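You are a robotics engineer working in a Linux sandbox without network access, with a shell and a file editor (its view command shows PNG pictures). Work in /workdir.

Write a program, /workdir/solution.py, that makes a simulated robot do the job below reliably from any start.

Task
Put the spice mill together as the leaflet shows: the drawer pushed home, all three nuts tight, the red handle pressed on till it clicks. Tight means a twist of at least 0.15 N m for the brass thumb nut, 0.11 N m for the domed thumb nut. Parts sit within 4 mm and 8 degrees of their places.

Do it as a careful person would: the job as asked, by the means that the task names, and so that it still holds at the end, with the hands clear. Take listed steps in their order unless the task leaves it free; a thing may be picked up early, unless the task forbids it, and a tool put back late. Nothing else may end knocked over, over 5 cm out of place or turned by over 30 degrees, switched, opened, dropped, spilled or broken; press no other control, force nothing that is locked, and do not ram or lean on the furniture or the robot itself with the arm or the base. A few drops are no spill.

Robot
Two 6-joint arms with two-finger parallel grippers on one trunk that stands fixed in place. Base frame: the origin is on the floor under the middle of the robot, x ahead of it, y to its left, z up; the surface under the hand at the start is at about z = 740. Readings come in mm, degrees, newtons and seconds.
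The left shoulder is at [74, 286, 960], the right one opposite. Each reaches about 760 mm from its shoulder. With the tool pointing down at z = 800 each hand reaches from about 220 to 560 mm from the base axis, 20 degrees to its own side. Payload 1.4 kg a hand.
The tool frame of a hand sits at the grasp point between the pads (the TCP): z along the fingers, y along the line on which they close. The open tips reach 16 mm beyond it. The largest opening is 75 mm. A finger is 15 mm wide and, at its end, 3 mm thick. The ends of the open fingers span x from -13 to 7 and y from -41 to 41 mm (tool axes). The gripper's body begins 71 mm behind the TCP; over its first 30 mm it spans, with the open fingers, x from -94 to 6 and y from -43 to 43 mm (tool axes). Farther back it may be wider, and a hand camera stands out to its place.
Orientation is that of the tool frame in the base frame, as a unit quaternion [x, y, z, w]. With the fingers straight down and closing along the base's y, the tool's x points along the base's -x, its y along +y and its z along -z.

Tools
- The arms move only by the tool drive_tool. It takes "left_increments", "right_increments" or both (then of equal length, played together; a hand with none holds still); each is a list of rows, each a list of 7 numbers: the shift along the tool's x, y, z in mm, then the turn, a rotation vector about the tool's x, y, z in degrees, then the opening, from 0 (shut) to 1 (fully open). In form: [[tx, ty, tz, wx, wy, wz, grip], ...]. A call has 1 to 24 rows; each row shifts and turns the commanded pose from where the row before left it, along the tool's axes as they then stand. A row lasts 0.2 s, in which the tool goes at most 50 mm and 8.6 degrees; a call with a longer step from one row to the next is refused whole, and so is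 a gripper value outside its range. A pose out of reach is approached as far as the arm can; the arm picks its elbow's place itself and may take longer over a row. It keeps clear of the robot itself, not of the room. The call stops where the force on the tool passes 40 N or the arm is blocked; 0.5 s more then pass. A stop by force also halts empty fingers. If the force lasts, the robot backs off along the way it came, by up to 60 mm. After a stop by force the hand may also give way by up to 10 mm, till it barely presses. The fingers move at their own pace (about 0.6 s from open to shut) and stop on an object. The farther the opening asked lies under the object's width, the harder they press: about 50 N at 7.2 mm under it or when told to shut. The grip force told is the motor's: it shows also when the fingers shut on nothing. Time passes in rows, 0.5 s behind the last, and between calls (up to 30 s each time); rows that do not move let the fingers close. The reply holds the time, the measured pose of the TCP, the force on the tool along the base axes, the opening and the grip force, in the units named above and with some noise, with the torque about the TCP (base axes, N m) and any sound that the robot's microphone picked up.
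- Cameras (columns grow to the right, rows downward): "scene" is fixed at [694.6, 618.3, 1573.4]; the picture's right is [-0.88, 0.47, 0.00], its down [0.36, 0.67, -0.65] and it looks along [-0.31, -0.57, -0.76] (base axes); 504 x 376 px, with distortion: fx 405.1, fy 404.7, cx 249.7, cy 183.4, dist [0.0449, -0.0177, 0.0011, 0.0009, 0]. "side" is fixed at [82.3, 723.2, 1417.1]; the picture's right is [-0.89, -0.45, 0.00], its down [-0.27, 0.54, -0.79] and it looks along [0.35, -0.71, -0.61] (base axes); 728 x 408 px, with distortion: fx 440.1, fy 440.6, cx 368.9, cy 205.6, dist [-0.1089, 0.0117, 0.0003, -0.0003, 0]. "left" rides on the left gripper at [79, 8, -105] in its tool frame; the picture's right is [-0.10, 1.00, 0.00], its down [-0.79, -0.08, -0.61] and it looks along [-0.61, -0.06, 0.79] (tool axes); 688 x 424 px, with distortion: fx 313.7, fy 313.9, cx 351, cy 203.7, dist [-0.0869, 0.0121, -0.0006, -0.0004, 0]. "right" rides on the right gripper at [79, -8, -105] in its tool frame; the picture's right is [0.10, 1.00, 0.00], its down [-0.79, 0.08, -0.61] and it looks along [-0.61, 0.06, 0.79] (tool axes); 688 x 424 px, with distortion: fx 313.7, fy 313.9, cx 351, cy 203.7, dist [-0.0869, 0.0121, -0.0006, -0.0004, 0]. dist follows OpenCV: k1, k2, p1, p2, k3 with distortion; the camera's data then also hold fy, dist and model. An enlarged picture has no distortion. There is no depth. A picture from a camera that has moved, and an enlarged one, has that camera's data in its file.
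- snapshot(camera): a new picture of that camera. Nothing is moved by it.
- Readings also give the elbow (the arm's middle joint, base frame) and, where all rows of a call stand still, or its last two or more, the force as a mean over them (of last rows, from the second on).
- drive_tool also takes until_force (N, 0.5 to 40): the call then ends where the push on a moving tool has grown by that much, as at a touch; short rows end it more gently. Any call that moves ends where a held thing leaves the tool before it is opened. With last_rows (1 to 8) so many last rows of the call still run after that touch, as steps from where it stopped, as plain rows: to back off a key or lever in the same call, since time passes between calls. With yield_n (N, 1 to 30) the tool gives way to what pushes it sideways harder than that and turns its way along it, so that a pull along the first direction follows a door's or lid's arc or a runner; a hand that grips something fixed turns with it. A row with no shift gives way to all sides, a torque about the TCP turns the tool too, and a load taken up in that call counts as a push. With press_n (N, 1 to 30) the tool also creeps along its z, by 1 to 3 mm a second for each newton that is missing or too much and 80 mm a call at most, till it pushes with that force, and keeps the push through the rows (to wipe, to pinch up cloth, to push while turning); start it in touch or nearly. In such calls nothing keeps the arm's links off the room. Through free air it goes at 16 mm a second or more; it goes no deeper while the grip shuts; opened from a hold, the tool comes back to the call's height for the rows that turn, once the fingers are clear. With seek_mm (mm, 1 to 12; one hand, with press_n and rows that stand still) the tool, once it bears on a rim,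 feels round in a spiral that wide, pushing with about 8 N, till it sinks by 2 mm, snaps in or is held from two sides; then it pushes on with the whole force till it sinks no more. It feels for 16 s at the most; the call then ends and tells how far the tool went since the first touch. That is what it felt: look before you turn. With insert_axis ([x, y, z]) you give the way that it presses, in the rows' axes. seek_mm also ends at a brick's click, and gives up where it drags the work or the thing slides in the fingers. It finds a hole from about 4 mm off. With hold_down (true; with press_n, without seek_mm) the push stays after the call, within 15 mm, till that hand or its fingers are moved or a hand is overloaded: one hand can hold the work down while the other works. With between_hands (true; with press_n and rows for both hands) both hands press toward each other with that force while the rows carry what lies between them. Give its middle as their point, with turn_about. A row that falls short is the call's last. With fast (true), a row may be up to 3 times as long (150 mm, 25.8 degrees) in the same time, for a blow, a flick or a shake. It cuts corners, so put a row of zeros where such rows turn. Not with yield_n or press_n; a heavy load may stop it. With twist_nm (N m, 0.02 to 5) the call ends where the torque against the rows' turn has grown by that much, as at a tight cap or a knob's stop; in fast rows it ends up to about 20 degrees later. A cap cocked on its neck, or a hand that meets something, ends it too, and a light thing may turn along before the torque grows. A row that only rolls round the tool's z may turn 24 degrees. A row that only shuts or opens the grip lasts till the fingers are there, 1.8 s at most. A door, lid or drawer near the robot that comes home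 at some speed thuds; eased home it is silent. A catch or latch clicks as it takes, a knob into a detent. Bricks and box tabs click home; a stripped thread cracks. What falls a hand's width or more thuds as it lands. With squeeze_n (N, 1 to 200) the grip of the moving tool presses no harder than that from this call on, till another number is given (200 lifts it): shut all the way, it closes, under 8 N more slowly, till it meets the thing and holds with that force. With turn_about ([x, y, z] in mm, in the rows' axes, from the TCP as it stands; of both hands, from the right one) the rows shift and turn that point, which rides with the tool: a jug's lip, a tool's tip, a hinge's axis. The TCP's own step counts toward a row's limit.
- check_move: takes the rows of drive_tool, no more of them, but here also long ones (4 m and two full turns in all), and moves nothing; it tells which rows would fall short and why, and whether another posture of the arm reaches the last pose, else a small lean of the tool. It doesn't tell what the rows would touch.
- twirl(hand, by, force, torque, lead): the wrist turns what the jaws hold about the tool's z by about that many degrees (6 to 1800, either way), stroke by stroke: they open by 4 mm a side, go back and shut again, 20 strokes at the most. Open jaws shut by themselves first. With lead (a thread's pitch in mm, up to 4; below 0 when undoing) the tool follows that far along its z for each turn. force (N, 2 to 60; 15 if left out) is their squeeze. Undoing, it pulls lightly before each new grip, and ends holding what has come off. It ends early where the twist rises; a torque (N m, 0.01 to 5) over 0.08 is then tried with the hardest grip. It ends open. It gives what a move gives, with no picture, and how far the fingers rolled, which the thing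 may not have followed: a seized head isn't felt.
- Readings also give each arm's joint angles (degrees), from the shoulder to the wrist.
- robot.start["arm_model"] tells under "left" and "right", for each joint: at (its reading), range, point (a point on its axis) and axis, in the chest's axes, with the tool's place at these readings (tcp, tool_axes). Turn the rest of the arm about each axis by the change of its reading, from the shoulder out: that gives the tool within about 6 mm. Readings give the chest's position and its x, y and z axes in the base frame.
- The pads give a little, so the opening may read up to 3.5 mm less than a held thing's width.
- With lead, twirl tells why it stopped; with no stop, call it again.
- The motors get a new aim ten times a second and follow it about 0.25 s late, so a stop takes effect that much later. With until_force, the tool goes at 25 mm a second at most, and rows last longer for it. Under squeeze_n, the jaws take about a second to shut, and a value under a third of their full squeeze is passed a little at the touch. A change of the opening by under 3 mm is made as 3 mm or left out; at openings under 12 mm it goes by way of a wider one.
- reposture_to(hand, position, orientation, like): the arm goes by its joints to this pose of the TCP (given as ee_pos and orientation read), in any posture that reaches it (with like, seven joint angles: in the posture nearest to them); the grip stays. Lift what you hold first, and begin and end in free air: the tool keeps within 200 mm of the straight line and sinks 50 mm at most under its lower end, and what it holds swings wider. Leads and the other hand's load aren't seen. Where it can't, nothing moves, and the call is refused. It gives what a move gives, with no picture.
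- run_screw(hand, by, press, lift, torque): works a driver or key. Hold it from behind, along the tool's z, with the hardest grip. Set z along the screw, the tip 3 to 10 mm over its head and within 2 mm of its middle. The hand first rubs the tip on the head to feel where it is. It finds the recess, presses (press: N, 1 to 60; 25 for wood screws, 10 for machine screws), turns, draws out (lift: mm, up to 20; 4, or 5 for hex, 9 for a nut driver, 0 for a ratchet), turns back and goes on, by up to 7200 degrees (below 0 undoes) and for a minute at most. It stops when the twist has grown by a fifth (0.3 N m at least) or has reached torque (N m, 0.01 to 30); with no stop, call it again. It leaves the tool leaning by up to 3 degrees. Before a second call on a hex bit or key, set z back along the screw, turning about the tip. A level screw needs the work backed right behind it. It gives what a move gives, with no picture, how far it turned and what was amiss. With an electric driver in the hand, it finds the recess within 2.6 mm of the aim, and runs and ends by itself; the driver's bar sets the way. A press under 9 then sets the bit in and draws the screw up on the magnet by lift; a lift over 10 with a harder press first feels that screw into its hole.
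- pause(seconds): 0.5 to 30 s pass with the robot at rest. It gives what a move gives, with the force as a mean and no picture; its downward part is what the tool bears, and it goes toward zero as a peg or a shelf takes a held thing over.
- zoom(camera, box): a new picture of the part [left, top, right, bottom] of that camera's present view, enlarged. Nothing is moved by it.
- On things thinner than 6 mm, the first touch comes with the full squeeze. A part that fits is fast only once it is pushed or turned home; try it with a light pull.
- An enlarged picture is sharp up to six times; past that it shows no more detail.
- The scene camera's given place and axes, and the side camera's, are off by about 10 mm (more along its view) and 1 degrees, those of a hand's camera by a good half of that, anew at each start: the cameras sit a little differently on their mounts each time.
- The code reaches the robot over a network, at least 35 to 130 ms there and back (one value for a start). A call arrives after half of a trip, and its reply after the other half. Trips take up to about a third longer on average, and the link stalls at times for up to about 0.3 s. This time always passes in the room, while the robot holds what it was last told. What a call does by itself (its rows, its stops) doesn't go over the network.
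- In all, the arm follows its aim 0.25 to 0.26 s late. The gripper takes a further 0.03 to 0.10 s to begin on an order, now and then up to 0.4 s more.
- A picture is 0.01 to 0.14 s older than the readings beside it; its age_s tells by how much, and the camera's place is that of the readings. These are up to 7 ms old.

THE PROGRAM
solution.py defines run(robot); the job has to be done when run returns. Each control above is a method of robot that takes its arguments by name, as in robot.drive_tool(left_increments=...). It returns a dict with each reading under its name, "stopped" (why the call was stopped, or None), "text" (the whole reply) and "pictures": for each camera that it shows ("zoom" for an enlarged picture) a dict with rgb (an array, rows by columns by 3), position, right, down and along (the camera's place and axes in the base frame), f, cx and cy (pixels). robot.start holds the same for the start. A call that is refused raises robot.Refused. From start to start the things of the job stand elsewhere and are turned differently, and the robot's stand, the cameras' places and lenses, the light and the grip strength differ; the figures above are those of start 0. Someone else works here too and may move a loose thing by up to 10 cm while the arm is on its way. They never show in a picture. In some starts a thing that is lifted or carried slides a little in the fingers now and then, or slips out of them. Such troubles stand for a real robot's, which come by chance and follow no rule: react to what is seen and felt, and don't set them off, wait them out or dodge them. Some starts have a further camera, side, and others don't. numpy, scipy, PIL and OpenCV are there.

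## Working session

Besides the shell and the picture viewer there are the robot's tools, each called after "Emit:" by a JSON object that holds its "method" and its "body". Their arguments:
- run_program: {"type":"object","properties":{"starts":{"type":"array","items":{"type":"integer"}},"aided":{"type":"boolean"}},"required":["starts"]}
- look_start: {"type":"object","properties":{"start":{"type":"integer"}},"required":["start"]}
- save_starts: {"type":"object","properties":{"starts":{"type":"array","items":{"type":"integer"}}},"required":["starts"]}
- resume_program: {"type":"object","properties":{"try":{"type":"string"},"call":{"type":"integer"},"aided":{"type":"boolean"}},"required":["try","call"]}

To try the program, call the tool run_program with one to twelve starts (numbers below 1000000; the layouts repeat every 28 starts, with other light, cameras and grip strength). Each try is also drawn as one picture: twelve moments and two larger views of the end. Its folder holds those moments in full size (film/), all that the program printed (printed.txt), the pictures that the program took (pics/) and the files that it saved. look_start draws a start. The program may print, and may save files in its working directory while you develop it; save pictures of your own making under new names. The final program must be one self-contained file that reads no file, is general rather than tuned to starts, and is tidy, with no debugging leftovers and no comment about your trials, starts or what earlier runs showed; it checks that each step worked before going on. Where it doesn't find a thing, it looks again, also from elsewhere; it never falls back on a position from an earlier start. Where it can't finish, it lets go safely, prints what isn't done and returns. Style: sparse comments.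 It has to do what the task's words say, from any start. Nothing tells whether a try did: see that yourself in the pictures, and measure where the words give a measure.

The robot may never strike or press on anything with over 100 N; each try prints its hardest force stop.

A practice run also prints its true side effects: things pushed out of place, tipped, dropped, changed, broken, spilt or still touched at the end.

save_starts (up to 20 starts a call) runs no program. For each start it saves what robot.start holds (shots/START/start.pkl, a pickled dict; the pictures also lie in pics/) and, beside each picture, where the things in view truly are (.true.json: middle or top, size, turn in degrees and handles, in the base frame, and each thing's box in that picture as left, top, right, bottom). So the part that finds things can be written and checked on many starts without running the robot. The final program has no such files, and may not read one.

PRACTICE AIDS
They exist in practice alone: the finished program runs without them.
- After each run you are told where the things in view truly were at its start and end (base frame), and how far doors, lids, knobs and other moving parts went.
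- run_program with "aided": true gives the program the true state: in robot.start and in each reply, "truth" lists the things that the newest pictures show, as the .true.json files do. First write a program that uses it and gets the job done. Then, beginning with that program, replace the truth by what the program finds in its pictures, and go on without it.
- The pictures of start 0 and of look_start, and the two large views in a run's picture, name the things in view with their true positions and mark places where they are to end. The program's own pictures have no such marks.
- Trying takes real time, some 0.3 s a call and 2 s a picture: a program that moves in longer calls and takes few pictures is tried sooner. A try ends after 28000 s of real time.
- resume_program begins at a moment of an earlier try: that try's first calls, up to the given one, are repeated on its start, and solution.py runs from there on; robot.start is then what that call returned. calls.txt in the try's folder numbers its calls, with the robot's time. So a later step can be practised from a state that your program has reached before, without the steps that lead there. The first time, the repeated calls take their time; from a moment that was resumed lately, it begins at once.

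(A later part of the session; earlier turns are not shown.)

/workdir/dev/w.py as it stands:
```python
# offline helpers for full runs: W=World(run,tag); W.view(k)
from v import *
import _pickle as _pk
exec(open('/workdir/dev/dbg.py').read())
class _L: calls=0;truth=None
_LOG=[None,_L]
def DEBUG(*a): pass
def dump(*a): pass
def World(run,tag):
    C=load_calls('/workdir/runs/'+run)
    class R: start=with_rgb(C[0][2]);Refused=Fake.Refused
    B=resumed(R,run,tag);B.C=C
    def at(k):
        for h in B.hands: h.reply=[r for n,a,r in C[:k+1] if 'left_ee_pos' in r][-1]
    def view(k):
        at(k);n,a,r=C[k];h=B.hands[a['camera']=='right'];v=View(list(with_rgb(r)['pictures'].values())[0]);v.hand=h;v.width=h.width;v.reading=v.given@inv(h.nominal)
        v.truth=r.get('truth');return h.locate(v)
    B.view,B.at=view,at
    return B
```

```bash
cd /workdir; cat src/h_job.py
```

```text
# ---------------------------------------------------------------- turning nuts

PROBE = 10.0
THREAD = 2200.0  # degrees that run a nut down


class Strokes:
    """A hand's way of turning a nut: its grip and the yaws between which it goes to and fro."""

    def __init__(self, bench, hand, point, grip, high, span):
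        self.bench, self.hand, self.point, self.grip, self.high, self.span = bench, hand, point, grip, high, span
        self.opened = (grip.width + 11) / 75

    def tool(self, turned):
        return standing(apply(self.bench.body.pose, self.point), self.high - turned) @ self.grip.pose

    @property
    def turned(self):
        return wrap(self.high + 90 - heading(self.hand.pose[:3, 1]) - 150) + 150

    @property
    def lag(self):
        return (self.hand.kin.inverse(self.hand.reading) - self.hand.goal)[5]

    @property
    def torque(self):
        return self.hand.reply[self.hand.name + '_ft_torque'][2]

    def arc(self, start, end, step=8.2):
        return [self.hand.reach(self.tool(turned)) for turned in np.linspace(start, end, int(abs(end - start) / step) + 2)[1:]]

    def take(self):
        if not self.hand.pinch(self.grip.width):
            raise Trouble('the fingers missed a nut')

    def probe(self):
        """Takes hold and turns a little. Tells the twist (N m) that holds the wrist back."""
        self.take()
        slack = self.lag
        self.hand.drive(self.arc(0, PROBE, 5) + self.arc(PROBE, PROBE))
        return (slack - self.lag) / SOFTNESS[5] / np.cos(np.radians(self.grip.lean))

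    def release(self, then=()):
        path = self.arc(self.turned, self.turned) * 3 + list(then)
        self.hand.drive(path, grips=[self.opened] * len(path), fast=True)

    def back(self):
        self.release(self.arc(self.turned, 0, 19) + self.arc(0, 0) * 2)


class Fitter(Handler):
    """Does up the nuts and the handle."""

    clicked = False

    def strokes(self, part, point, hands, leans, enough, bias):
        """The way of turning a nut that has most room. Each degree of lean counts as so many of stroke."""
        cloud, best = self.cloud(part, *(self.parts[name] for name in ('spindle', 'crank') if not any(point[:2]))), (-np.inf, None)
        yaws = range(-180, 400, 4)
        for grip, hand in itertools.product(part.grips[:len(LEANS + SIDEWAYS)], hands):
            rooms = []
            for yaw in yaws if grip.lean in leans and enough + 3 - bias * abs(grip.lean) > best[0] else ():
                tool = standing(apply(self.body.pose, point), yaw) @ grip.pose
                room = min(hand.slack(tool), hand.slack(moved(tool, 25 * UP))) + 3
                room = min(room, self.gap(tool, cloud, grip.width - 2, grip.width + 11)) if room > 6 else 0
                rooms = (rooms + [room])[-enough // 4 - 1:] if room > 6 else []
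                span = 4 * len(rooms) - 4
                if span > 24 and (merit := span + np.mean(rooms) / 8 - bias * abs(grip.lean)) > best[0]:
                    best = (merit, Strokes(self, hand, point, grip, yaw, span))
        if best[1] is None:
            raise Trouble('there is no room to turn the %s' % part.name)
        note('strokes', best[1].hand.name, best[1].grip.lean, best[1].high, best[1].span)
        return best[1]

    def straddle(self, strokes):
        """Brings the open fingers to both sides of a nut."""
        hand = strokes.hand
        hand.grip = strokes.opened
        self.travel(hand, moved(strokes.tool(0), 25 * UP))
        self.sight_mill(hand.look(apply(self.body.pose, [strokes.point]), 60))
        hand.line(strokes.tool(0), 8)
        hand.settle(strokes.tool(0), 1.2, 1, 2.5)

    def tighten_brass(self, name):
        """Turns a brass nut, stroke by stroke, until the wrist feels that it is tight."""
        part = self.parts[name]
        seat = frame((*part.seat[:2, 3], 82.5))
        strokes = self.strokes(part, seat[:3, 3], self.hands, LEANS[:6], 220, 3)
        hand, turned = strokes.hand, 0.0
        self.use(hand)
        self.straddle(strokes)
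        for count in itertools.count(1):
            twist = strokes.probe()
            note('stroke', count, turned, twist, strokes.torque)
            if twist > 0.2:
                break
            if twist < 0.07:
                hand.drive(strokes.arc(PROBE, strokes.span), twist_nm=0.17)
            turned += strokes.turned
            strokes.back()
            if turned > THREAD + 800 or count > 90:
                raise Trouble('the %s does not come tight' % name)
            if count % 4 == 0:
                self.sight_mill(hand.look(self.body.corners(self.body.pose)), 2.5)
                hand.line(strokes.tool(0))
        strokes.release()
        hand.rise(30)
        part.seat = seat
        if self.measure(part, seat, 7 * UP, hand) > 2.2:
            raise Trouble('the %s has not gone down its thread' % name)

    def run_down_dome(self):
        """Runs the domed nut down. The hand bears on it, so that the spindle does not turn along."""
        part, seat = self.parts['domed nut'], shift(z=163.3)
        left = THREAD if part.seat[2, 3] > 168 else 360 * self.measure(part, seat, 7 * UP)
        if left == np.inf:
            raise Trouble('the domed nut does not show on the spindle')
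        strokes = self.strokes(part, (0, 0, 165.5), self.hands, LEANS[:6], 220, 3)
        hand, part.seat = strokes.hand, shift(z=166)
        self.use(hand)
        self.straddle(strokes)
        for count in itertools.count(1):
            strokes.take()
            hand.press(10, part.middle)
            hand.drive(strokes.arc(0, np.clip(left, PROBE, strokes.span)))
            left -= max(strokes.turned, PROBE)
            note('stroke', count, left, strokes.torque)
            hand.press(0)
            if left < PROBE:
                break
            strokes.back()
            if count % 4 == 0:
                self.sight_mill(hand.look(self.body.corners(self.body.pose)), 2.5)
                hand.line(strokes.tool(0))
        strokes.release()
        hand.rise(30)
        if self.measure(part, seat, 7 * UP, hand) > 2.2:
            raise Trouble('the domed nut has not gone down its thread')
        part.seat = seat

    def hold_crank(self, hand, force):
        """Takes the crank by the end of its arm, brings it round to its place and bears down on it, so that it binds the spindle."""
        crank = self.parts['crank']
        ends = grips((85, 0, 3), 13.4, -20, 8, (180,), (34, 42, 50)) + grips((85, 0, 3), 13.4, -20, 8, (0,), (-50, -60))
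        takes, puts = (self.options(crank, [pose], 25 * UP, grips=ends) for pose in (crank.pose, self.body.pose @ DROOPING))
        take = cheapest({key: option for key, option in takes.items() if option.hand is hand}, puts)[1]
        if take is None:
            raise Trouble('the end of the crank is out of reach')
        note('hold', take.grip.lean, take.cost)
        self.use(hand)
        hand.grip = 34 / 75
        self.travel(hand, moved(take.tool, 30 * UP))
        self.view_crank(hand)
        hand.line(crank.pose @ take.grip.pose, 8)
        hand.settle(crank.pose @ take.grip.pose, 1.5, 1, 2.5)
        if not hand.pinch(take.grip.width):
            raise Trouble('the fingers missed the crank')
        hand.drive([hand.reach(blend(crank.pose, self.body.pose @ DROOPING, t) @ take.grip.pose) for t in np.linspace(0, 1, 8)])
        crank.pose, crank.seat = self.body.pose @ DROOPING, DROOPING
        hand.press(force, apply(crank.pose, (85, 0, 3)))
        note('held', hand.width, (hand.pose - crank.pose @ take.grip.pose)[:3, 3], hand.force)
        self.blocked = np.vstack([apply(hand.pose, surface_points(block(*box.T), 8)) for box in HOUSINGS] + [surface_points(gripper(13).at(hand.pose))])

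    def tighten_dome(self):
        """The right hand binds the spindle with the crank while the left one turns the nut until the twist stops it."""
        part, (left, right) = self.parts['domed nut'], self.hands
        self.view_crank()
        self.hold_crank(right, 22)
        strokes = self.strokes(part, (0, 0, 164.8), [left], (42, 50, 60), 60, 0.01)
        self.straddle(strokes)
        firm = 0
        for count in range(18):
            right.press(22 + count // 2)
            strokes.take()
            left.drive(strokes.arc(0, strokes.span, 6), twist_nm=0.17)
            firm = firm + 1 if left.reply['stopped'] else 0
            note('stroke', firm, strokes.turned, right.force)
            strokes.back()
            TELL(self, left) if firm == 3 else 0
            if firm == 3:
                break
        left.rise(25)
        self.blocked = NOTHING
        self.park(left)
        right.press(0)
        self.let_go(right, 34, 30)
        if firm < 3:
            raise Trouble('the domed nut does not come tight')

    def take_handle(self):
        """Takes hold of the handle where it sits on the crank. Returns the way in which it is held."""
        handle = self.parts['handle']
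        option = min(self.options(handle, [handle.pose], 30 * UP).values(), key=score, default=None)
        if option is None:
            raise Trouble('the handle is out of reach')
        hand, grip = option.hand, option.grip
        self.use(hand)
        hand.grip = (grip.width + 12) / 75
        self.travel(hand, moved(option.tool, 30 * UP))
        self.view_crank(hand)
        tool = spun(handle.pose, option.pose) @ grip.pose
        hand.line(tool, 8)
        hand.settle(tool, 1.2, 1, 2.5)
        if not hand.pinch(grip.width):
            raise Trouble('the fingers missed the handle')
        return option

    def crank_astray(self):
        return wrap(heading(self.parts['crank'].seat[:3, 0]) + 90)

    def swing_crank(self, option, spring):
        """Brings the crank round by the handle, past its place by as many degrees as it will spring back, and lets go."""
        handle, crank, hand = self.parts['handle'], self.parts['crank'], option.hand
        goal = turn(z=-spring * np.clip(self.crank_astray(), -1, 1)) @ DROOPING
        for share in np.linspace(0, 1, int(abs(self.crank_astray()) / 15) + 2)[1:]:
            tool = spun(self.body.pose @ blend(crank.seat, goal, share) @ HANDLE, option.pose) @ option.grip.pose
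            hand.line(tool, 4)
        lead, across = 0.0, self.body.pose[:3, 0]
        for _ in range(10):
            lag = (tool - hand.pose)[:3, 3] @ across
            note('lag', lag, lead, (tool - hand.pose)[:3, 3], hand.force)
            if abs(lag) < 1.3 or abs(lead) > 35:
                break
            lead += np.clip(lag + 1.5 * np.sign(lag), -8, 8)
            hand.line(moved(tool, lead * across), 3)
        note('swung', (hand.pose - tool)[:3, 3], hand.force)
        crank.seat, handle.seat = DROOPING, DROOPING @ HANDLE
        self.set_mill(self.body.pose)
        self.let_go(hand, option.grip.width + 12, 35)

    def press_handle(self):
        """Presses the handle down its pin until it clicks."""
        handle, option = self.parts['handle'], self.take_handle()
        hand = option.hand
        hand.heard = ''
        for force in range(9, 37, 3):
            hand.press(force, handle.middle)
            note('press', option.grip.lean, force, hand.pose[:3, 3], hand.force)
            if 'snap' in hand.heard or 'click' in hand.heard:
                self.clicked = True
                hand.press(0)
                self.swing_crank(option, 3)
                return
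        raise Trouble('the handle does not click')

    def set_crank(self):
        """Sees to it that the crank points the way that the leaflet shows."""
        spring, side = 3.0, 0
        for allowed in (1.5, 1.5, 1.5, 2, 2.5, 6):
            self.view_crank()
            astray = self.crank_astray()
            if abs(astray) < allowed:
                return
            spring, side = np.clip(spring + 0.8 * side * astray, 0, 9), np.sign(astray)
            self.swing_crank(self.take_handle(), spring)
        raise Trouble('the crank does not stay in its place')


# ---------------------------------------------------------------- the job

# Ways in for the drawer's nose (x, y, z, yaw): straight, down the mill's face, or one corner first and then sideways to the wall.
ENTRIES = (((-96, 0, 4, 0), (-90, 0, -3, 0)),
           *([(x, side * y, z, side * yaw) for x, y, z, yaw in (
               (-114, -4, 4, -8), (-103, -4, 4, -8), (-97.5, -4, -3, -8), (-97.5, 9, -0.5, -8), (-90, 5, -1, 0))] for side in (1, -1)))


class Assembler(Fitter):
    """Follows the leaflet."""

    def sweep(self, place):
        """Points that the drawer and the mill pass over on their way to a place, and those needed round it."""
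        def patch(pose, x, y):
            return apply(pose, [(a, b, 20) for a in np.linspace(*x, 24) for b in np.linspace(-y, y, 24)])

        start = self.body.pose
        return np.vstack([patch(start, (-215 if self.parts['drawer'].seat is None else -80, -60), 58), patch(place, (-110, 103), 102),
                          *(patch(blend(start, place, t), (-80, 68), 68) for t in np.linspace(0, 1, 6))])

    def in_the_way(self, parts, sweep):
        way = cKDTree(sweep[:, :2])
        return [part for part in parts if way.query(apply(part.pose, part.cloud)[:, :2])[0].min() < 10]

    def choose_place(self):
        """A place between the boards where the hands can work on the mill from straight above."""
        start, best, yaw = self.body.pose, (np.inf, self.body.pose), heading(self.body.pose[:3, 0])
        left, right = (hand.kin.base[:2] for hand in self.hands)
        hemmed = [part for part in self.strays() if norm(part.middle - start[:3, 3]) < 190 and self.ease(part) > 4]
        for x, y in itertools.product(range(-130, 61, 10), range(-70, 71, 10)):
            pose = standing(self.centre + (x, y, 0), yaw - np.clip(yaw, -22, 22))
            corners = apply(pose, list(itertools.product((-72, 80), (-80, 80), (0,))))
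            if (self.floor(corners) == TABLE).all() and corners[:, 0].min() > self.centre[0] - 200:
                at = pose[:2, 3]
                cost = 4 * max(norm(at - right) - 375, 0) + max(norm(at - left) - 470, 0) + 0.3 * norm(at - start[:2, 3])
                if cost < best[0]:
                    cost += 120 * len(self.in_the_way(hemmed, self.sweep(pose)))
                    best = min(best, (cost, pose), key=score)
        return best[1]

    def make_room(self):
        """Chooses a place for the mill and moves aside the parts that lie in its way or in the drawer's."""
        place = self.choose_place()
        self.reserved = self.sweep(place)
        for _ in range(10):
            ease = {part: self.ease(part) for part in self.in_the_way(self.strays(), self.reserved)}
            note('place', place[:3, 3], self.body.pose[:3, 3], 'in the way', {p.name: round(e, 1) for p, e in ease.items()})
            if min(ease.values(), default=np.inf) == np.inf:
                break
            self.fetch(min(ease, key=ease.get), None)
        return place

    def slide_drawer(self):
        """Slides the drawer in as far as the fingers on its wall allow."""
        drawer = self.parts['drawer']
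        self.find(drawer)
        self.make_room()
        goal = self.fetch(drawer, self.options(drawer, [self.body.pose @ shift(-38, 0, 2) @ DRAWER], self.body.pose[:3, 0] * -85))
        hand, like = goal.hand, goal.tool
        self.travel(hand, self.aim_at(hand, DRAWER, like, (-124, 0, 6)))
        for _ in range(3):
            for x, first in ((-114, True), (-108, False)):
                hand.settle(self.line_up(hand, DRAWER, like, (x, 0, 4), first))
            if (any(self.lead_drawer(hand, like, way) > -95.5 for way in ENTRIES)
                    and self.lead_drawer(hand, like, ((-80, 0, 0, 0), (-38, 0, 1, 0), (-38, 0, -1.5, 0))) > -47):
                self.keep(hand)
                drawer.seat = shift(self.off_seat(hand, DRAWER)[0]) @ DRAWER
                self.let_go(hand, hand.width + 8, 60)
                self.set_mill(self.body.pose)
                return
            self.lead_drawer(hand, like, ((-104, 0, 1, 0), (-124, 0, 5, 0)))
        raise Trouble('the drawer jams')

    def lead_drawer(self, hand, like, way):
        """Moves the held drawer along a way, given as seen from its seat. Returns how far it has got."""
        for *offset, yaw in way:
            hand.line(self.aim_at(hand, DRAWER @ shift(100) @ turn(z=yaw) @ shift(-100), like, offset), 2 if offset[0] < -85 else 5)
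            note('slid', offset, yaw, apply(inv(self.body.pose @ DRAWER) @ hand.pose @ hand.load, (100, 0, 0)) - (100, 0, 0), hand.force)
        return self.off_seat(hand, DRAWER)[0]

    def sight_drawer(self, hand=None):
        """Looks how far the drawer stands out, and returns that."""
        drawer = self.parts['drawer']
        out = self.measure(drawer, DRAWER, np.array([-45.0, 0, 0]), hand)
        if out == np.inf:
            drawer.seat = None
            self.lose(drawer, drawer.middle)
            raise Trouble('the drawer does not show in the mill')
        drawer.seat = shift(-out) @ DRAWER
        self.set_mill(self.body.pose)
        return out

    def push_drawer(self):
        """Pushes the drawer home by its knob, with shut fingers, unless it is there already."""
        drawer = self.parts['drawer']
        knob = Part('knob', [lathe([(0, 0), (1, 0), (0, 0.1)], sides=3)], BRASS, 0, grips((0, 0, 0), 0, -99, 6, (90, 270)), spin=False)
        out = self.sight_drawer()
        for beyond in (12, 18, 24):
            if out < 2:
                return
            drawer.pose = self.body.pose @ DRAWER
            option = min(self.options(knob, [self.body.pose @ shift(-108, 0, 24)], self.body.pose[:3, 0] * -out).values(), key=score, default=None)
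            self.set_mill(self.body.pose)
            if option is None:
                raise Trouble('the drawer\'s knob is out of reach')
            hand, option.hand.grip = option.hand, 0
            self.use(hand)
            self.travel(hand, moved(option.tool, self.body.pose[:3, 0] * -out))
            for x in (2, 12 + beyond, -3):
                hand.line(moved(option.tool, self.body.pose[:3, 0] * x), 5)
            drawer.seat = DRAWER
            hand.rise(70)
            hand.fingers(75)
            out = self.sight_drawer(hand)
        if out >= 2:
            raise Trouble('the drawer stands out')

    def fit_drawer(self):
        if self.parts['drawer'].seat is None:
            self.slide_drawer()
        self.push_drawer()

    def draw_mill(self):
        """Draws the mill over the table to where the hands reach its top."""
        for _ in range(4):
            place, start = self.make_room(), self.body.pose
            if norm((place - start)[:3, 3]) < 15 and angle(place[:3, 0], start[:3, 0]) < 8:
                break
            self.set_mill(place)
            puts = self.options(self.body, [place])
            self.set_mill(start)
            take = cheapest(self.options(self.body, [start]), puts)[1]
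            if take is None:
                raise Trouble('no grip can move the mill')
            if self.pick(self.body, take, 0):
                hand = take.hand
                try:
                    hand.line(place @ inv(hand.load), 10)
                finally:
                    self.set_mill(level(hand.pose @ hand.load, TABLE))
                self.let_go(hand, hand.width + 10, 70)
                self.sight_mill(hand.look(self.body.corners(self.body.pose)))
                if norm((place - self.body.pose)[:3, 3]) < 30 and angle(place[:3, 0], self.body.pose[:3, 0]) < 12:
                    break
        self.reserved = NOTHING

    def lower(self, part, seats, entry, stages, leans=None, tries=3):
        """Lowers a part onto one of its seats and returns the hand that did it. It meets the mill at the entry height and above each stage.
        A part that is nowhere on the table may be on its seat already."""
        if part.seat is None and part.pose is None and not self.search(part):
            part.pose, part.seat = self.body.pose @ seats[0], seats[0]
        if part.seat is not None:
            return None
        goals = self.options(part, [self.body.pose @ shift(z=stages[-1]) @ seat for seat in seats], (entry + 14 - stages[-1]) * UP, leans)
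        goal = self.fetch(part, goals, max(HOVER, entry + 8) if norm((part.pose - self.body.pose @ seats[0])[:2, 3]) < 6 else HOVER)
        hand, seat = goal.hand, min(seats, key=lambda seat: norm(rotvec(inv(self.body.pose @ seat) @ goal.pose)))
        self.travel(hand, self.aim_at(hand, seat, goal.tool, (entry + 14) * UP))
        for _ in range(tries):
            self.approach(hand, seat, goal.tool, entry)
            down = all(self.sink(hand, seat, goal.tool, height) for height in (entry - 7, *stages) if height >= stages[-1])
            off = self.off_seat(hand, seat)
            if down and norm(off[:2]) < 5.5:
                self.keep(hand)
                part.pose, part.seat = self.body.pose @ seat, seat
                self.let_go(hand, hand.width + 10, 30)
                return hand
            hand.line(self.aim_at(hand, seat, goal.tool, (*off[:2], entry + 10)), 6)
        raise Trouble('the %s does not go down' % part.name)

    def check(self, part, entry, hand=None):
        """Makes sure that a part is on its seat."""
        off = self.measure(part, part.seat, entry * UP, hand)
        if off > 3:
            pose, part.seat = part.pose, None
            if off == np.inf:
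                self.lose(part, pose[:3, 3])
            else:
                part.pose = moved(pose, off * UP)
            raise Trouble('the %s is not on its seat' % part.name)

    def stack(self, name, seats, entry, stages=(0,)):
        part = self.parts[name]
        self.check(part, entry, self.lower(part, seats, entry, stages))

    def fit_handle(self):
        handle, crank = self.parts['handle'], self.parts['crank']
        self.view_crank()
        if self.lower(handle, [crank.seat @ HANDLE @ shift(z=3.6)], 15, (1,), (-60, -50, *LEANS[:6]), 1):
            self.view_crank()
        self.check(handle, 15)
        if not self.clicked:
            self.press_handle()

    def finish(self):
        self.fit_drawer()
        for hand in self.hands:
            self.park(hand)

    def steps(self):
        washers = list(zip(('first washer', 'second washer'), STUDS))
        nuts = list(zip(('first brass nut', 'second brass nut'), STUDS))
        return [('find the parts', self.survey),
                ('put the drawer in', self.fit_drawer),
                ('draw the mill within reach', self.draw_mill),
                ('put the ring burr in', self.stack, 'ring burr', [shift(z=60)], 16),
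                ('put the spindle in', self.stack, 'spindle', [shift(z=52)], 35, (12, 0)),
                ('put the hopper on', self.stack, 'hopper', [shift(z=76) @ turn(z=yaw) for yaw in (-45, 135)], 65, (30, 17, 0)),
                *(('put the %s on' % name, self.stack, name, [stud @ shift(z=79.5)], 20.7, (9,)) for name, stud in washers),
                *(step for name, stud in nuts for step in (('put the %s on' % name, self.stack, name, [stud @ shift(z=89)], 11.2),
                                                           ('tighten the ' + name, self.tighten_brass, name))),
                ('put the spacer on', self.stack, 'spacer', [shift(z=126)], 49.6, (25, 0)),
                ('put the wheel on', self.stack, 'wheel', [shift(z=138)], 37.6, (15, 0)),
                ('put the crank on', self.stack, 'crank', [CRANK], 28.6, (10, 0)),
                ('put the domed nut on', self.stack, 'domed nut', [shift(z=169)], 6.6),
                ('run the domed nut down', self.run_down_dome),
                ('tighten the domed nut', self.tighten_dome),
                ('press the handle on', self.fit_handle),
                ('turn the crank to its place', self.set_crank),
                ('check the drawer and clear the hands', self.finish)]

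    def attempt(self, step, arguments, tries):
        """Does a step, recovering from troubles on the way. Tells whether it is done."""
        self.shunned = []
        for count in range(tries):
            try:
                if count:
                    self.recover()
                step(*arguments)
                return True
            except self.troubles as trouble:
                print('Trouble:', trouble)
                self.shunned += [hand.pose for hand in self.hands]
                note('TROUBLE', repr(trouble), WHERE())
        return False

    def work(self, first=0):
        steps = self.steps()
        for number, (name, step, *arguments) in list(enumerate(steps))[first:]:
            note('===== step', number, name)
            if not self.attempt(step, arguments, 7):
                self.attempt(self.recover, (), 2)
                for hand in self.hands:
                    self.attempt(self.park, (hand,), 1)
                print('Not done:', '; '.join(step[0] for step in steps[number:]))
                return
            dump(self, number)
        print('The mill is put together.')


def run(robot):
    Assembler(robot).work()
```

```bash
cd /workdir; cat src/f_find.py
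```

```text
# ---------------------------------------------------------------- finding things

SURE = 0.6


def tint(rgb):
    logs = np.log(rgb + 5)
    return np.stack([logs[..., 1], logs[..., 0] - logs[..., 1], logs[..., 2] - logs[..., 1]], axis=-1)


def likeness(tints, colour):
    """How well (0 to 1) tints go with a colour."""
    allowed = np.r_[0.6, 0.12 + 0.22 * np.abs(colour[1:])] * (1.4 if colour == STEEL else 1)
    return 1 / (1 + (((tints - colour) / allowed) ** 2).sum(-1) ** 2)


class Chart:
    """The table as from straight above, put together from several views: its tints and how busy it looks."""

    CELL = 2.5

    def __init__(self, views):
        x, y = np.mgrid[120:800:self.CELL, -880:680:self.CELL]
        self.places = np.dstack([x, y, np.full_like(x, TABLE + 14)])
        merits = np.zeros((len(views), *x.shape), np.float32)
        for merit, view in zip(merits, views):
            uv = view.project(self.places)
            merit += unit(view.pose[:3, 3] - self.places)[..., 2] * view.inside(uv) * view.sample(view.clear(4), uv)
        best = np.argsort(merits, axis=0)[:-4:-1].astype(np.uint8)
        merits = np.take_along_axis(merits, best, 0)
        best, layers = np.where(merits > 0.3, best, best[:1]), np.zeros((*best.shape, 4), np.float32)
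        for k, view in enumerate(views):
            power = view.gradient(0)[..., 2]
            layer = np.dstack([tint(view.level(0)), cv2.GaussianBlur(power / (power + 0.03), (0, 0), 2)])
            np.copyto(layers, view.sample(layer, view.project(self.places)), where=(best == k)[..., None])
        self.seen = merits[0] > 0.3
        self.tints, self.busy = np.median(layers[..., :3], axis=0), np.median(layers[..., 3], axis=0) * self.seen

    def blur(self, image, size):
        return cv2.GaussianBlur(image.astype(np.float32), (0, 0), size / self.CELL)

    def mean(self, image, side):
        return cv2.blur(image.astype(np.float32), (int(side / self.CELL),) * 2)

    def peaks(self, image, apart, count):
        """The places where the image is highest."""
        image, found = image.copy(), []
        while len(found) < count and image.max() > 0:
            found.append(self.places.reshape(-1, 3)[image.argmax()])
            image[np.linalg.norm(self.places - found[-1], axis=2) < apart] = 0
        return found


def score(found):
    return found[0]


def facing(views, point, count):
    """The views that show a point best, the best one last."""
    def merit(view):
        eye = view.pose[:3, 3]
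        shows = view.inside(view.project(point), 12) and not hidden(eye, point[None], view.blocks)[0]
        return shows * view.f[0] * (eye - point)[2] / norm(eye - point) ** 2

    return [view for view in sorted(views, key=merit)[-count:] if merit(view) > 0]


def glance(shape, views, pose, reach, others):
    """Shifts a shape over the table to where the views show its edges best. Returns how well, and the pose."""
    ticks = np.linspace(-reach, reach, 11)
    shifts = np.array([(x, y, 0) for x in ticks for y in ticks])
    total, count = np.zeros(len(shifts)), 1e-6
    for view in views:
        size = view.f[0] / norm(view.pose[:3, 3] - pose[:3, 3])
        level = int(np.clip(np.log2(size * reach / 10 + 1e-3) + 0.5, 0, 3))
        edges = Edges(view, shape, pose, others, size * np.ptp(shape.points, axis=0).max() / 14, 60)
        if len(edges.P) > 8:
            uv = view.project(apply(pose, edges.P) + shifts[:, None]) / 2 ** level
            total += edge_strength(view.sample(view.gradient(level), uv), edges.normal).sum(1)
            count += len(edges.P)
    return total.max() / count, moved(pose, shifts[total.argmax()])


def skyward(eye, P, mesh):
    """How far (0 to 1) a mirror turns the ways from the eye to some points away from the table."""
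    corners = mesh[0][mesh[1]] - eye
    corners = corners[np.linalg.det(corners) < -1e-3]
    shares = (P - eye) @ np.linalg.inv(corners).transpose(2, 1, 0)
    nearness = shares.sum(0) * (shares.min(0) >= 0)
    rays, normals = unit(P - eye), unit(np.cross(corners[:, 1] - corners[:, 0], corners[:, 2] - corners[:, 0]))[nearness.argmax(1)]
    return nearness.any(1) * np.clip(0.95 + 0.9 * (rays[:, 2] - 2 * (rays * normals).sum(1) * normals[:, 2]), 0, 1)


def gleam(shape, views, pose, reach, others):
    """Like glance, for a polished shape whose edges hardly show: it goes by the room and the lamps that are mirrored in it."""
    ticks, step = np.linspace(-reach, reach, 9), np.ptp(shape.points, axis=0).max() / 12.5
    shifts = np.array([(x, y, 0) for x in ticks for y in ticks])
    grid = step * np.array([(x, y) for x in range(-9, 10) for y in range(-9, 10) if x * x + y * y < 85])
    total, count = np.zeros(len(shifts)), 1e-6
    for view in views:
        eye, P = view.pose[:3, 3], apply(pose, (shape.points.min(0) + shape.points.max(0)) / 2) + grid @ view.pose[:3, :2].T
        P = P[~hidden(eye, P, view.blocks + others)]
        sky = skyward(eye, P, shape.at(pose))
        if 25 < sky.sum() < 0.6 * len(P):
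            level = int(np.clip(np.log2(view.f[0] * step / norm(eye - P[0])), 0, 3))
            tints = tint(view.sample(view.level(level), view.project(P + shifts[:, None]) / 2 ** level))
            blue = tints[..., 0] + tints[..., 2]
            lamp = tints[np.arange(len(shifts)), (blue * (sky > 0.5)).argmax(1)]
            glint = np.clip((lamp[:, 0] + lamp[:, 2] - np.percentile(blue, 75, axis=1)) / 0.6, 0, 1) / (1 + ((lamp[:, 1:] / 0.25) ** 2).sum(1) ** 2)
            tints, sky = tints - tints.mean(1, keepdims=True), unit(sky - sky.mean())
            weights = np.linalg.solve(tints.transpose(0, 2, 1) @ tints + 0.03 * np.eye(3), (sky @ tints)[..., None])
            total += glint * ((tints @ weights)[..., 0] @ sky)
            count += 1
    return total.max() / count, moved(pose, shifts[total.argmax()])


class Finder(Bench):
    """Finds the boards and the parts in pictures."""

    def near(self, point, *but):
        """Meshes that may hide something at a point."""
        meshes = [part.mesh for part in self.placed(*but)] + self.holders
        meshes = [mesh for mesh in meshes if np.linalg.norm(mesh[0] - point, axis=1).min() < 110]
        return meshes + [hand.part.shape.at(hand.pose @ hand.load) for hand in self.hands if hand.part and hand.part not in but]

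    def rested(self, part, pose):
        """The pose, let down onto the table or a board."""
        P = apply(pose, np.r_[part.shape.points, part.cloud])
        return moved(pose, UP * (self.floor(P) - P[:, 2]).max())

    def tipped(self, part, pose):
        """The pose of a part that has tipped over a board's edge, in a list that is empty if there is no edge."""
        middle, size = apply(pose, part.box.mean(0)), np.ptp(part.box, axis=0).max()
        ring = np.array([direction(a) for a in range(0, 360, 10)])
        slope = (self.floor(middle + (size / 2 + 5) * ring) - TABLE) @ ring
        for tilt in np.arange(590 / size, 36 if norm(slope) > 1 else 0, 2):
            T = self.rested(part, frame(middle, rot(np.cross(unit(slope), UP) * tilt)) @ frame(-middle) @ pose)
            if apply(T, part.shape.points)[:, 2].min() < TABLE + 1:
                return [T]
        return []

    def adjust(self, part, views, pose, spread, yaw=8.0):
        """Fits a loose part near a pose. Returns how well it shows, and the pose."""
        middle, upright = apply(pose, part.box.mean(0)), abs(pose[2, 2]) > 0.7
        askew = abs(wrap(angle(pose[:3, 2], UP), 90)) > 3 or part.name == 'spindle' and not upright
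        others = self.near(middle, part)
        for reach in (1.6 * spread, 2) if part.polished else ():
            (bright, pose), spread = gleam(part.shape, views, pose, reach, others), 1
        spread = (spread, spread, *((2.5, 6, 6) if askew else (1, 0.7, 0.7)), 0.1 if part.spin and upright else yaw)
        seen, motion = refit([part.shape.at(pose)], views, frame(middle), spread, others)
        if part.polished:
            return bright * (0.35 + 0.7 * seen), motion @ pose
        return seen * (0.5 + 0.5 * self.coloured(part, views, motion @ pose, others)), motion @ pose

    def coloured(self, part, views, pose, others):
        """How well the views show the part's colour at a pose."""
        P = apply(pose, part.cloud[::len(part.cloud) // 60 + 1] * 0.8 + part.box.mean(0) * 0.2)
        tints = [view.sample(view.level(0), view.project(P)[None])[0, ~hidden(view.pose[:3, 3], P, view.blocks + others)] for view in views]
        return likeness(np.median(tint(np.vstack(tints)), axis=0), part.colour) if sum(map(len, tints)) else 0.0

    def postures(self, part, at):
        """The ways in which a part may rest at a place."""
        centred = frame(-part.box.mean(0))
        poses = [standing(at, yaw) @ centred for yaw in ((0,) if part.spin else range(-45, 46 if part is self.body else 315, 15))]
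        if part.spin:
            poses += [lying(part, at, yaw) for yaw in range(0, 180 if part.flips else 360, 30) if part.height > 10]
            if not part.flips and part.name.endswith(('brass nut', 'burr')):
                poses.append(frame(at) @ turn(y=180) @ centred)
        return [self.rested(part, pose) for pose in poses]

    def identify(self, part, views, at, reach):
        """The way of resting near a place that fits the views best: how well, and the pose."""
        others = self.near(at, part)
        found = [(gleam if part.polished else glance)(part.shape, views[-3:], pose, reach, others) for pose in self.postures(part, at)]
        poses = [self.rested(part, pose) for _, pose in found[:part.spin] + sorted(found[part.spin:], key=score)[-2:]]
        poses += [T for pose in (poses[0], poses[-1]) for T in self.tipped(part, pose)]
        return self.either_way(part, views, max((self.adjust(part, views, pose, max(reach / 4, 3), 10) for pose in poses), key=score))

    def either_way(self, part, views, found):
        """A lying part fits fairly well the wrong way round too. Returns the better of the two fits."""
        if part.spin and not part.flips and abs(found[1][2, 2]) < 0.7 and found[0] > 0.2:
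            other = self.adjust(part, views, part.reversed(found[1]), 3)
            note('either way', part.name, found[0], other[0])
            return max(found, other, key=score)
        return found

    def find_boards(self, views, chart):
        shape = Shape(block((-150, 150), (-150, 150), (-10, 0), 20))
        boards, busy = [], np.minimum(chart.busy, 0.4)
        outline = chart.mean(busy, 324) * 324 ** 2 - chart.mean(busy, 276) * 276 ** 2
        for colour in (GREEN, CREAM):
            cover = chart.mean(likeness(chart.tints, colour) * chart.seen, 300) * (outline / 28800 - chart.mean(busy, 276))
            if boards:
                cover *= np.linalg.norm(chart.places - boards[0][:3, 3] - (0, 590, 0), axis=2) < 110
            found = []
            for at in chart.peaks(cover, 35, 5):
                seeing = facing(views, at, 6)
                pose = max((glance(shape, seeing, standing(at - 4 * UP, yaw), 30, []) for yaw in range(-12, 13, 3)), key=score)[1]
                found += [fit(shape, seeing, pose, (6, 6, 0.3, 0.1, 0.1, 2))[::-1]] if seeing else []
            seen, pose = max(found, key=score, default=(0, None))
            note('board', seen, np.array([f[0] for f in found]))
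            if seen < 0.3:
                raise Trouble('a parts board was not found')
            boards.append(level(pose, TABLE + 10))
        self.set_boards(*boards)

    def open_table(self, chart, *but):
        """Mask of the places on the table where no part or holder is known to be."""
        x, y = (chart.places - self.centre)[..., :2].transpose(2, 0, 1)
        things = np.vstack([self.fixed, *(apply(part.pose, part.cloud) for part in self.placed(*but))])
        free = cKDTree(things[things[:, 2] > TABLE + 11, :2]).query(chart.places[..., :2], distance_upper_bound=8)[0] > 7
        return free & chart.seen & (x > -225) & (x < np.where(abs(y) < 225, 165, 300)) & (abs(y) < 720)

    def cluttered(self, chart, free):
        """Mask of the wide, busy patches that are no parts."""
        busy = (chart.busy > 0.12) & free
        return (chart.mean(chart.mean(busy, 120) > 0.7, 130) > 0) & (chart.mean(busy, 25) > 0.6)

    def overlaps(self, part, pose):
        middle = apply(pose, part.box.mean(0))
        return any(norm((other.middle - middle)[:2]) < np.ptp(other.box, axis=0).min() / 2 + 6 for other in self.placed(part))

    def hints(self, part, views, chart):
        """Places where a part may be: first those that stand out most in its colour, then those that show most of its shape."""
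        size, free = np.sort(np.ptp(part.box, axis=0))[1:].prod() ** 0.5 / 2, self.open_table(chart, part)
        like = likeness(chart.tints, part.colour) * free
        like = np.maximum(chart.blur(like, size * 0.6) - 0.5 * chart.blur(like, size * 2.5), 0) + 0.1 * (part.colour == STEEL)
        busy = np.maximum(chart.blur(chart.busy * free, size * 0.8) - 0.7 * chart.blur(chart.busy * free, size * 2.5), 0) + 0.05
        x, y = (chart.places - self.centre)[..., :2].transpose(2, 0, 1)
        unlikely = self.cluttered(chart, free) | (x < -195) | (abs(y) > 620)
        peaks = chart.peaks(like * busy * free * np.where(unlikely, 0.3, 1), size + 8, 60 if part.spin else 8)
        yield from ((at, max(8, 0.6 * size)) for at in peaks[:3])
        scan = gleam if part.polished else glance
        looks = [scan(part.shape, facing(views, at, 3), self.postures(part, at)[0], max(10, 0.6 * size), []) for at in peaks[3:]]
        for _, pose in sorted(looks, key=score)[:-7:-1]:
            yield apply(pose, part.box.mean(0)), max(8, 0.6 * size)

    def candidates(self, part, views, chart):
        """Likely poses of a part with how well each fits, the best first."""
        found = [self.adjust(part, seeing, pose, 3, 3) for pose in self.homes(part)
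                 if (seeing := facing(views, apply(pose, part.box.mean(0)), 4)) and not self.overlaps(part, pose)]
        for at, reach in self.hints(part, views, chart) if max(found, key=score, default=(0,))[0] < 0.4 else ():
            if seeing := facing(views, at, 4):
                found += [f for f in [self.identify(part, seeing, at, reach)] if not self.overlaps(part, f[1])]
            if max(found, key=score, default=(0,))[0] > SURE:
                break
        return sorted((f for f in found if f[0] > 0.22), key=score, reverse=True)

    def find_all(self, views):
        """Finds the boards and the parts, the plainest first. Returns the parts that are in doubt, with their likely poses."""
        chart, doubtful = Chart(views), {}
        self.find_boards(views, chart)
        for part in self.parts.values():
            found = self.candidates(part, views, chart)
            seen, part.pose = found[0] if found else (0, None)
            note('found', part.name, seen, part.pose is not None and (part.middle, round(part.pose[2, 2], 2)), np.array([f[0] for f in found]))
            if seen < 0.5:
                doubtful[part] = found
        clutter = chart.places[::2, ::2][self.cluttered(chart, self.open_table(chart))[::2, ::2]] + 6 * UP
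        self.clutter = clutter[[all(norm((P - part.middle)[:2]) > part.radius + 25 for part in self.placed()) for P in clutter]]
        return doubtful
```

```bash
cd /workdir; sed -n '/^class Hand/,$p' src/a_core.py; cat dev/t16.py | head -40
```

```text
class Hand:
    """One arm with its gripper and camera. Poses going in and out are true ones, not readings."""

    def __init__(self, robot, name):
        self.robot, self.name, self.reply = robot, name, robot.start
        self.kin = Kinematics(robot.start['arm_model'][name], np.array(robot.start['chest position']))
        self.offsets = np.zeros(6)
        self.sag = np.zeros(6)
        self.root = self.tip = np.eye(4)
        self.lens = View(robot.start['pictures'][name])
        self.camera = self.nominal = inv(self.reading) @ self.lens.given
        self.lead, self.trim, self.lever = np.zeros(6), np.zeros(6), np.zeros(3)
        self.restart()
        self.adrift = False
        self.grip, self.bears, self.held, self.heard = 1.0, 0.0, 0.0, ''
        self.part = self.load = self.taken = self.other = None

    @property
    def reading(self):
        return frame(self.reply[self.name + '_ee_pos'], quaternion_matrix(self.reply[self.name + '_orientation']))

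    @property
    def pose(self):
        return self.true(self.reading)

    @property
    def width(self):
        return self.reply[self.name + '_grip_width']

    @property
    def force(self):
        return np.array(self.reply[self.name + '_contact_force'])

    @property
    def squeezes(self):
        return self.reply[self.name + '_finger_force'] > 10

    def true(self, reading, play=0.0):
        a = self.kin.inverse(reading)
        return reading if a is None else self.pose_at(a + (0, 0, 0, 0, play, 0))

    def pose_at(self, a):
        return self.root @ self.kin.forward(a + self.offsets + self.sag * self.kin.levers(a)) @ self.tip

    def angles(self, T):
        """The joint readings at which the tool is truly at T, or None."""
        a = self.kin.inverse(inv(self.root) @ T @ inv(self.tip))
        return None if a is None else a - self.offsets - self.sag * self.kin.levers(a - self.offsets)

    def slack(self, T):
        a = self.angles(T)
        slack = -99.0 if a is None else self.kin.slack(a)
        return slack if slack < 0 else min(slack, self.kin.slack(a + self.offsets) + 1, self.kin.clearance(a) / 3 - 2)

    def reach(self, T):
        a = self.angles(T)
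        if a is None:
            raise Trouble('a pose is out of the %s arm\'s reach' % self.name)
        return a

    def give(self, a):
        """How far the soft joints are bent by the force that the hand bears."""
        heights = np.array([apply(self.kin.forward(a + e), self.lever)[2] for e in (np.zeros(6), *np.eye(6) * 0.1)])
        return self.trim + SOFTNESS * np.degrees((heights[1:] - heights[0]) * 10) * self.borne / 1000

    def drive(self, path, lead=True, grips=None, **options):
        """Plays one row for each set of joint angles, allowing for friction and load."""
        rows, most = [], 20 if options.get('fast') else 8.4
        for a, self.grip in zip(path, grips or [self.grip] * len(path)):
            self.lead = np.clip(self.lead + 2 * (a - self.goal), -FRICTION, FRICTION) * lead
            self.borne += np.clip(self.bears - self.borne, -2, 2)
            self.goal, aim = a, self.kin.forward(a + self.lead - self.give(a))
            step = inv(self.aim) @ aim
            for k in range(int(max(norm(step[:3, 3]) / 48, norm(rotvec(step)) / most)) + 1, 0, -1):
                step = inv(self.aim) @ blend(self.aim, aim, 1 / k)
                rows.append([*step[:3, 3].round(1).tolist(), *rotvec(step).round(2).tolist(), float(self.grip)])
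                self.aim = self.aim @ twist(rows[-1][:6])
        for k in range(0, len(rows), 24):
            self.reply = self.robot.drive_tool(**{self.name + '_increments': rows[k:k + 24]}, **options)
            self.heard += str(self.reply.get('heard') or '')
            if self.reply['stopped']:
                self.other.reply = self.reply
                self.other.restart()
                self.restart()
                if 'torque' in self.reply['stopped']:
                    return
                raise Trouble('the %s hand was %s' % (self.name, self.reply['stopped']))
            if 'out of reach' in self.reply['text']:
                self.restart()
                raise Trouble('the %s hand fell short' % self.name)

    def restart(self):
        """Takes up the command where the robot has left it."""
        self.aim, self.borne, self.adrift = self.reading, 0.0, True
        self.goal = self.kin.inverse(self.aim)

    def regain(self):
        """After a stop the command is known only roughly. The arm shows it when it comes to rest in free air."""
        if self.adrift:
            self.sway(self.goal, 4.0)
            self.aim, self.adrift = self.kin.forward(self.kin.inverse(self.reading) - self.give(self.goal)), False
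            note('regain', (self.reading - self.kin.forward(self.goal))[:3, 3])
            self.drive([self.goal] * 2)

    def line(self, T, step=25.0):
        """Moves straight to T and eases into it."""
        start = self.pose_at(self.goal)
        count = int(max(norm(T[:3, 3] - start[:3, 3]) / step, norm(rotvec(inv(start) @ T)) / 7)) + 1
        shares = [*np.linspace(0, 1, count + 1)[1:-1], 1 - 0.3 / count, 1.0]
        self.drive([self.reach(blend(start, T, t)) for t in shares])

    def sway(self, a, swing):
        """Ends at some joint angles with a dying sway, which shakes the joints out of their friction."""
        T = self.pose_at(a)
        outwards = unit((T[:3, 3] - self.kin.base) * (1, 1, 0))
        way = self.reach(moved(T, outwards * -1.1 + np.cross(UP, outwards) * 0.8 - UP * 0.3)) - self.reach(T)
        self.drive([a - way * swing * k for k in (1, -0.82, 0.67, -0.55, 0.42, -0.32, 0.25, -0.15, 0.07, 0)], False)

    def settle(self, T, tolerance=0.7, tries=3, swing=4.0):
        """Comes to rest at T."""
        for _ in range(tries):
            if norm(T[:3, 3] - self.pose[:3, 3]) < tolerance and norm(rotvec(inv(T) @ self.pose)) < 1:
                break
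            self.sway(self.reach(T), swing)
            self.trim = np.clip(self.trim + 0.6 * (self.kin.inverse(self.reading) - self.goal), -1.5, 1.5)

    def bear(self, force=0.0, point=None):
        """From the next move on, allows for so much upward force at a point, which then rides with the tool."""
        self.bears = force
        if point is not None:
            self.lever = apply(inv(self.pose), point)

    def press(self, force, point=None):
        """Bears down on what the hand holds or touches, or eases off, by degrees."""
        self.bear(force, point)
        self.drive([self.goal] * int(abs(force - self.borne) / 2 + 2.5))

    def fingers(self, width):
        self.grip = float(np.clip(width / 75, 0, 1))
        for _ in range(3):
            self.drive([self.goal] * 2)
            if self.squeezes if width == 0 else abs(self.width - 75 * self.grip) < 3:
                break

    def pinch(self, width):
        """Shuts the fingers. Tells whether they hold something of the given width."""
        self.fingers(0)
        return abs(self.width + 1 - width) < 3

    def look(self, points=None, pad=6.0):
        """Takes a picture, enlarged round the given points if there are any."""
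        if points is None:
            picture = self.robot.snapshot(camera=self.name)['pictures'][self.name]
        else:
            self.lens.pose = self.pose @ self.camera
            uv = self.lens.project(points)
            reach = pad * self.lens.f[0] / norm(np.mean(points, axis=0) - self.lens.pose[:3, 3])
            low, high = np.clip([uv.min(0) - reach, uv.max(0) + reach], 0, self.lens.size)
            half = self.lens.size / 2 * np.clip(((high - low) / self.lens.size).max(), 1 / 6, 0.98)
            middle = np.clip((low + high) / 2, half, self.lens.size - half)
            box = [int(round(v)) for v in (*(middle - half), *(middle + half))]
            picture = self.robot.zoom(camera=self.name, box=box)['pictures']['zoom']
        view = View(picture)
        view.hand, view.width, view.reading = self, self.width, view.given @ inv(self.nominal)
        return self.locate(view)

    def locate(self, view, pose=None):
        view.pose = self.true(view.reading) @ self.camera if pose is None else pose
        view.tool = view.pose @ inv(self.camera)
        view.blocks = [gripper(view.width).at(view.tool)]
        return view

    def ascent(self, a, height):
        """Joint angles on the way up to a height. The tool leans outwards only where it has to."""
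        path = [a]
        while self.pose_at(a)[2, 3] < height and len(path) < 40:
            b = self.angles(moved(self.pose_at(a), 12 * UP))
            a = b if b is not None and self.kin.slack(b) > min(2, self.kin.slack(a)) else a - (0, 1.5, 0, 0, 0, 0)
            path.append(a)
        return path

    def rise(self, by):
        self.drive(self.ascent(self.goal, self.pose_at(self.goal)[2, 3] + by - 6))

    def steps(self, path, size):
        """Joint angles along a path, so close that the tool goes no farther than size from one to the next."""
        found = []
        for a, b in zip(path, path[1:]):
            A, B = self.kin.forward(a), self.kin.forward(b)
            count = int(np.ceil(max(norm(B[:3, 3] - A[:3, 3]), 4.7 * np.abs(b - a).max(), 5 * norm(rotvec(inv(A) @ B))) / size))
            found += [a + (b - a) * (k + 1) / count for k in range(count)]
        return found

    def swing(self, path):
        """Moves through a list of joint angles."""
        way = [self.goal]
        way += self.steps(way + path, 38) or path[-1:]
        way.insert(-1, 0.3 * way[-2] + 0.7 * way[-1])
        self.drive(way[1:])
from w import *
import v as _v;_v.note=lambda *a:0
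B=World('035_start21',11)
V=[B.view(k) for k in (475,477,479,481)]
p=B.parts['spacer'];p.pose=None
c=B.candidates(p,V,Chart(V));print([(s,P[:3,3],P[2,2]) for s,P in c]);p.pose=c[0][1]
here=B.options(p,B.attitudes(p));print({k:round(o.cost,1) for k,o in here.items()})
goals=B.options(p,[B.body.pose@shift(z=126)],63.6*UP);print({k:round(o.cost,1) for k,o in goals.items()})
for puts,takes in B.rests(p,[]): print(next(iter(puts.values())).pose[:3,3] if puts else None,list(puts))
print(B.route(p,goals)[2])
B=World('035_start18',17);p=B.parts['handle'];print(p.pose)
here=B.options(p,B.attitudes(p));print({k:round(o.cost,1) for k,o in here.items()})
h=B.hands[1];print(sorted([(round(h.slack(B.attitudes(p)[0]@g.pose),1),round(h.slack(moved(B.attitudes(p)[0]@g.pose,42*UP)),1),g.lean,round((B.attitudes(p)[0]@g.pose)[2,1],2),round((B.attitudes(p)[0]@g.pose)[2,2],2)) for g in p.grips if abs((B.attitudes(p)[0]@g.pose)[2,1])<.33 and (B.attitudes(p)[0]@g.pose)[2,2]<.05])[-12:])
```

```bash
cd /workdir; for s in 22 23; do echo "## $s"; grep -n -B22 -m1 'first washer does not go down' runs/035_start$s/out.txt | grep -E 'sink|wiggle|above|pick|route' | cut -c1-110 | tail -9; done; echo; grep -n -B40 -m1 'spindle does not go down' runs/035_start22/out.txt | grep -E 'sink|wiggle|above|pick|route|load' | cut -c1-130 | tail -16
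```

```text
## 22
209-[319 613s] above [ 1.36  0.9  24.68]
212-[321 616s] above [-0.8  -0.28 24.15]
215-[325 624s] above [-1.01 -0.05 24.5 ]
216-[326 626s] sink 13.7 [ 1.02  0.26 12.98]
217-[327 627s] sink 9 [ 0.5  -0.85 12.25]
218-[328 632s] wiggle 2.5 [ 1.33  0.16 11.97] [-0.8  0.4  1. ]
219-[329 633s] sink 9 [ 1.32 -0.34 11.56]
220-[330 638s] wiggle 5.0 [ 0.25 -0.29 11.37] [-1.3  1.9  0.6]
221-[331 639s] sink 9 [ 1.43 -0.05 10.96]
## 23
154-[247 464s] above [ 0.82  0.28 24.2 ]
157-[251 472s] above [ 0.22  1.3  23.68]
160-[255 481s] above [ 0.55 -0.08 24.06]
161-[256 483s] sink 13.7 [-0.5 -1.2 12.3]
162-[257 484s] sink 9 [-0.08 -1.49 11.78]
163-[258 489s] wiggle 2.5 [ 0.09  0.55 11.84] [-0.7  1.6  0.1]
164-[259 490s] sink 9 [ 1.2  -0.34 11.46]
165-[260 495s] wiggle 5.0 [ 0.29  0.31 11.7 ] [ 0.3 -1.8  1.5]
166-[261 496s] sink 9 [ 0.96  0.24 11.18]

116-[196 379s] sink 0 [-2.18  3.91  5.08]
117-[198 381s] load spindle [0.6] (array([ 0.21, -0.03, -0.06]), array([-0.03,  1.73,  0.02]))
119-[203 391s] load spindle [0.61] (array([-0.1 , -0.03, -0.1 ]), array([-0.  ,  0.46,  0.01]))
121-[203 391s] above [-0.54  0.7  38.81]
122-[204 391s] load spindle [0.62] (array([-0.11,  0.  , -0.02]), array([-0.02,  0.12,  0.03]))
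124-[204 391s] above [-0.6   0.83 38.91]
125-[205 391s] load spindle [0.61] (array([-0.08, -0.01,  0.01]), array([-0.01,  0.11,  0.01]))
127-[205 391s] above [-0.71  0.95 38.99]
128-[206 393s] sink 28 [ 1.03 -2.31 34.39]
129-[207 398s] wiggle 2.5 [-6.02  7.85 26.1 ] [-0.2 -0.4 -1.7]
130-[208 401s] sink 12 [-4.06  5.65  9.25]
131-[209 402s] sink 0 [-3.33  4.41  5.35]
132-[210 407s] wiggle 2.5 [-3.31  4.85  5.54] [-0.5  1.1  1.2]
133-[211 409s] sink 0 [-2.72  4.52  5.54]
134-[212 414s] wiggle 5.0 [-2.56  4.9   5.74] [-1.4 -0.1  1.5]
135-[213 415s] sink 0 [-2.19  4.7   5.44]
```

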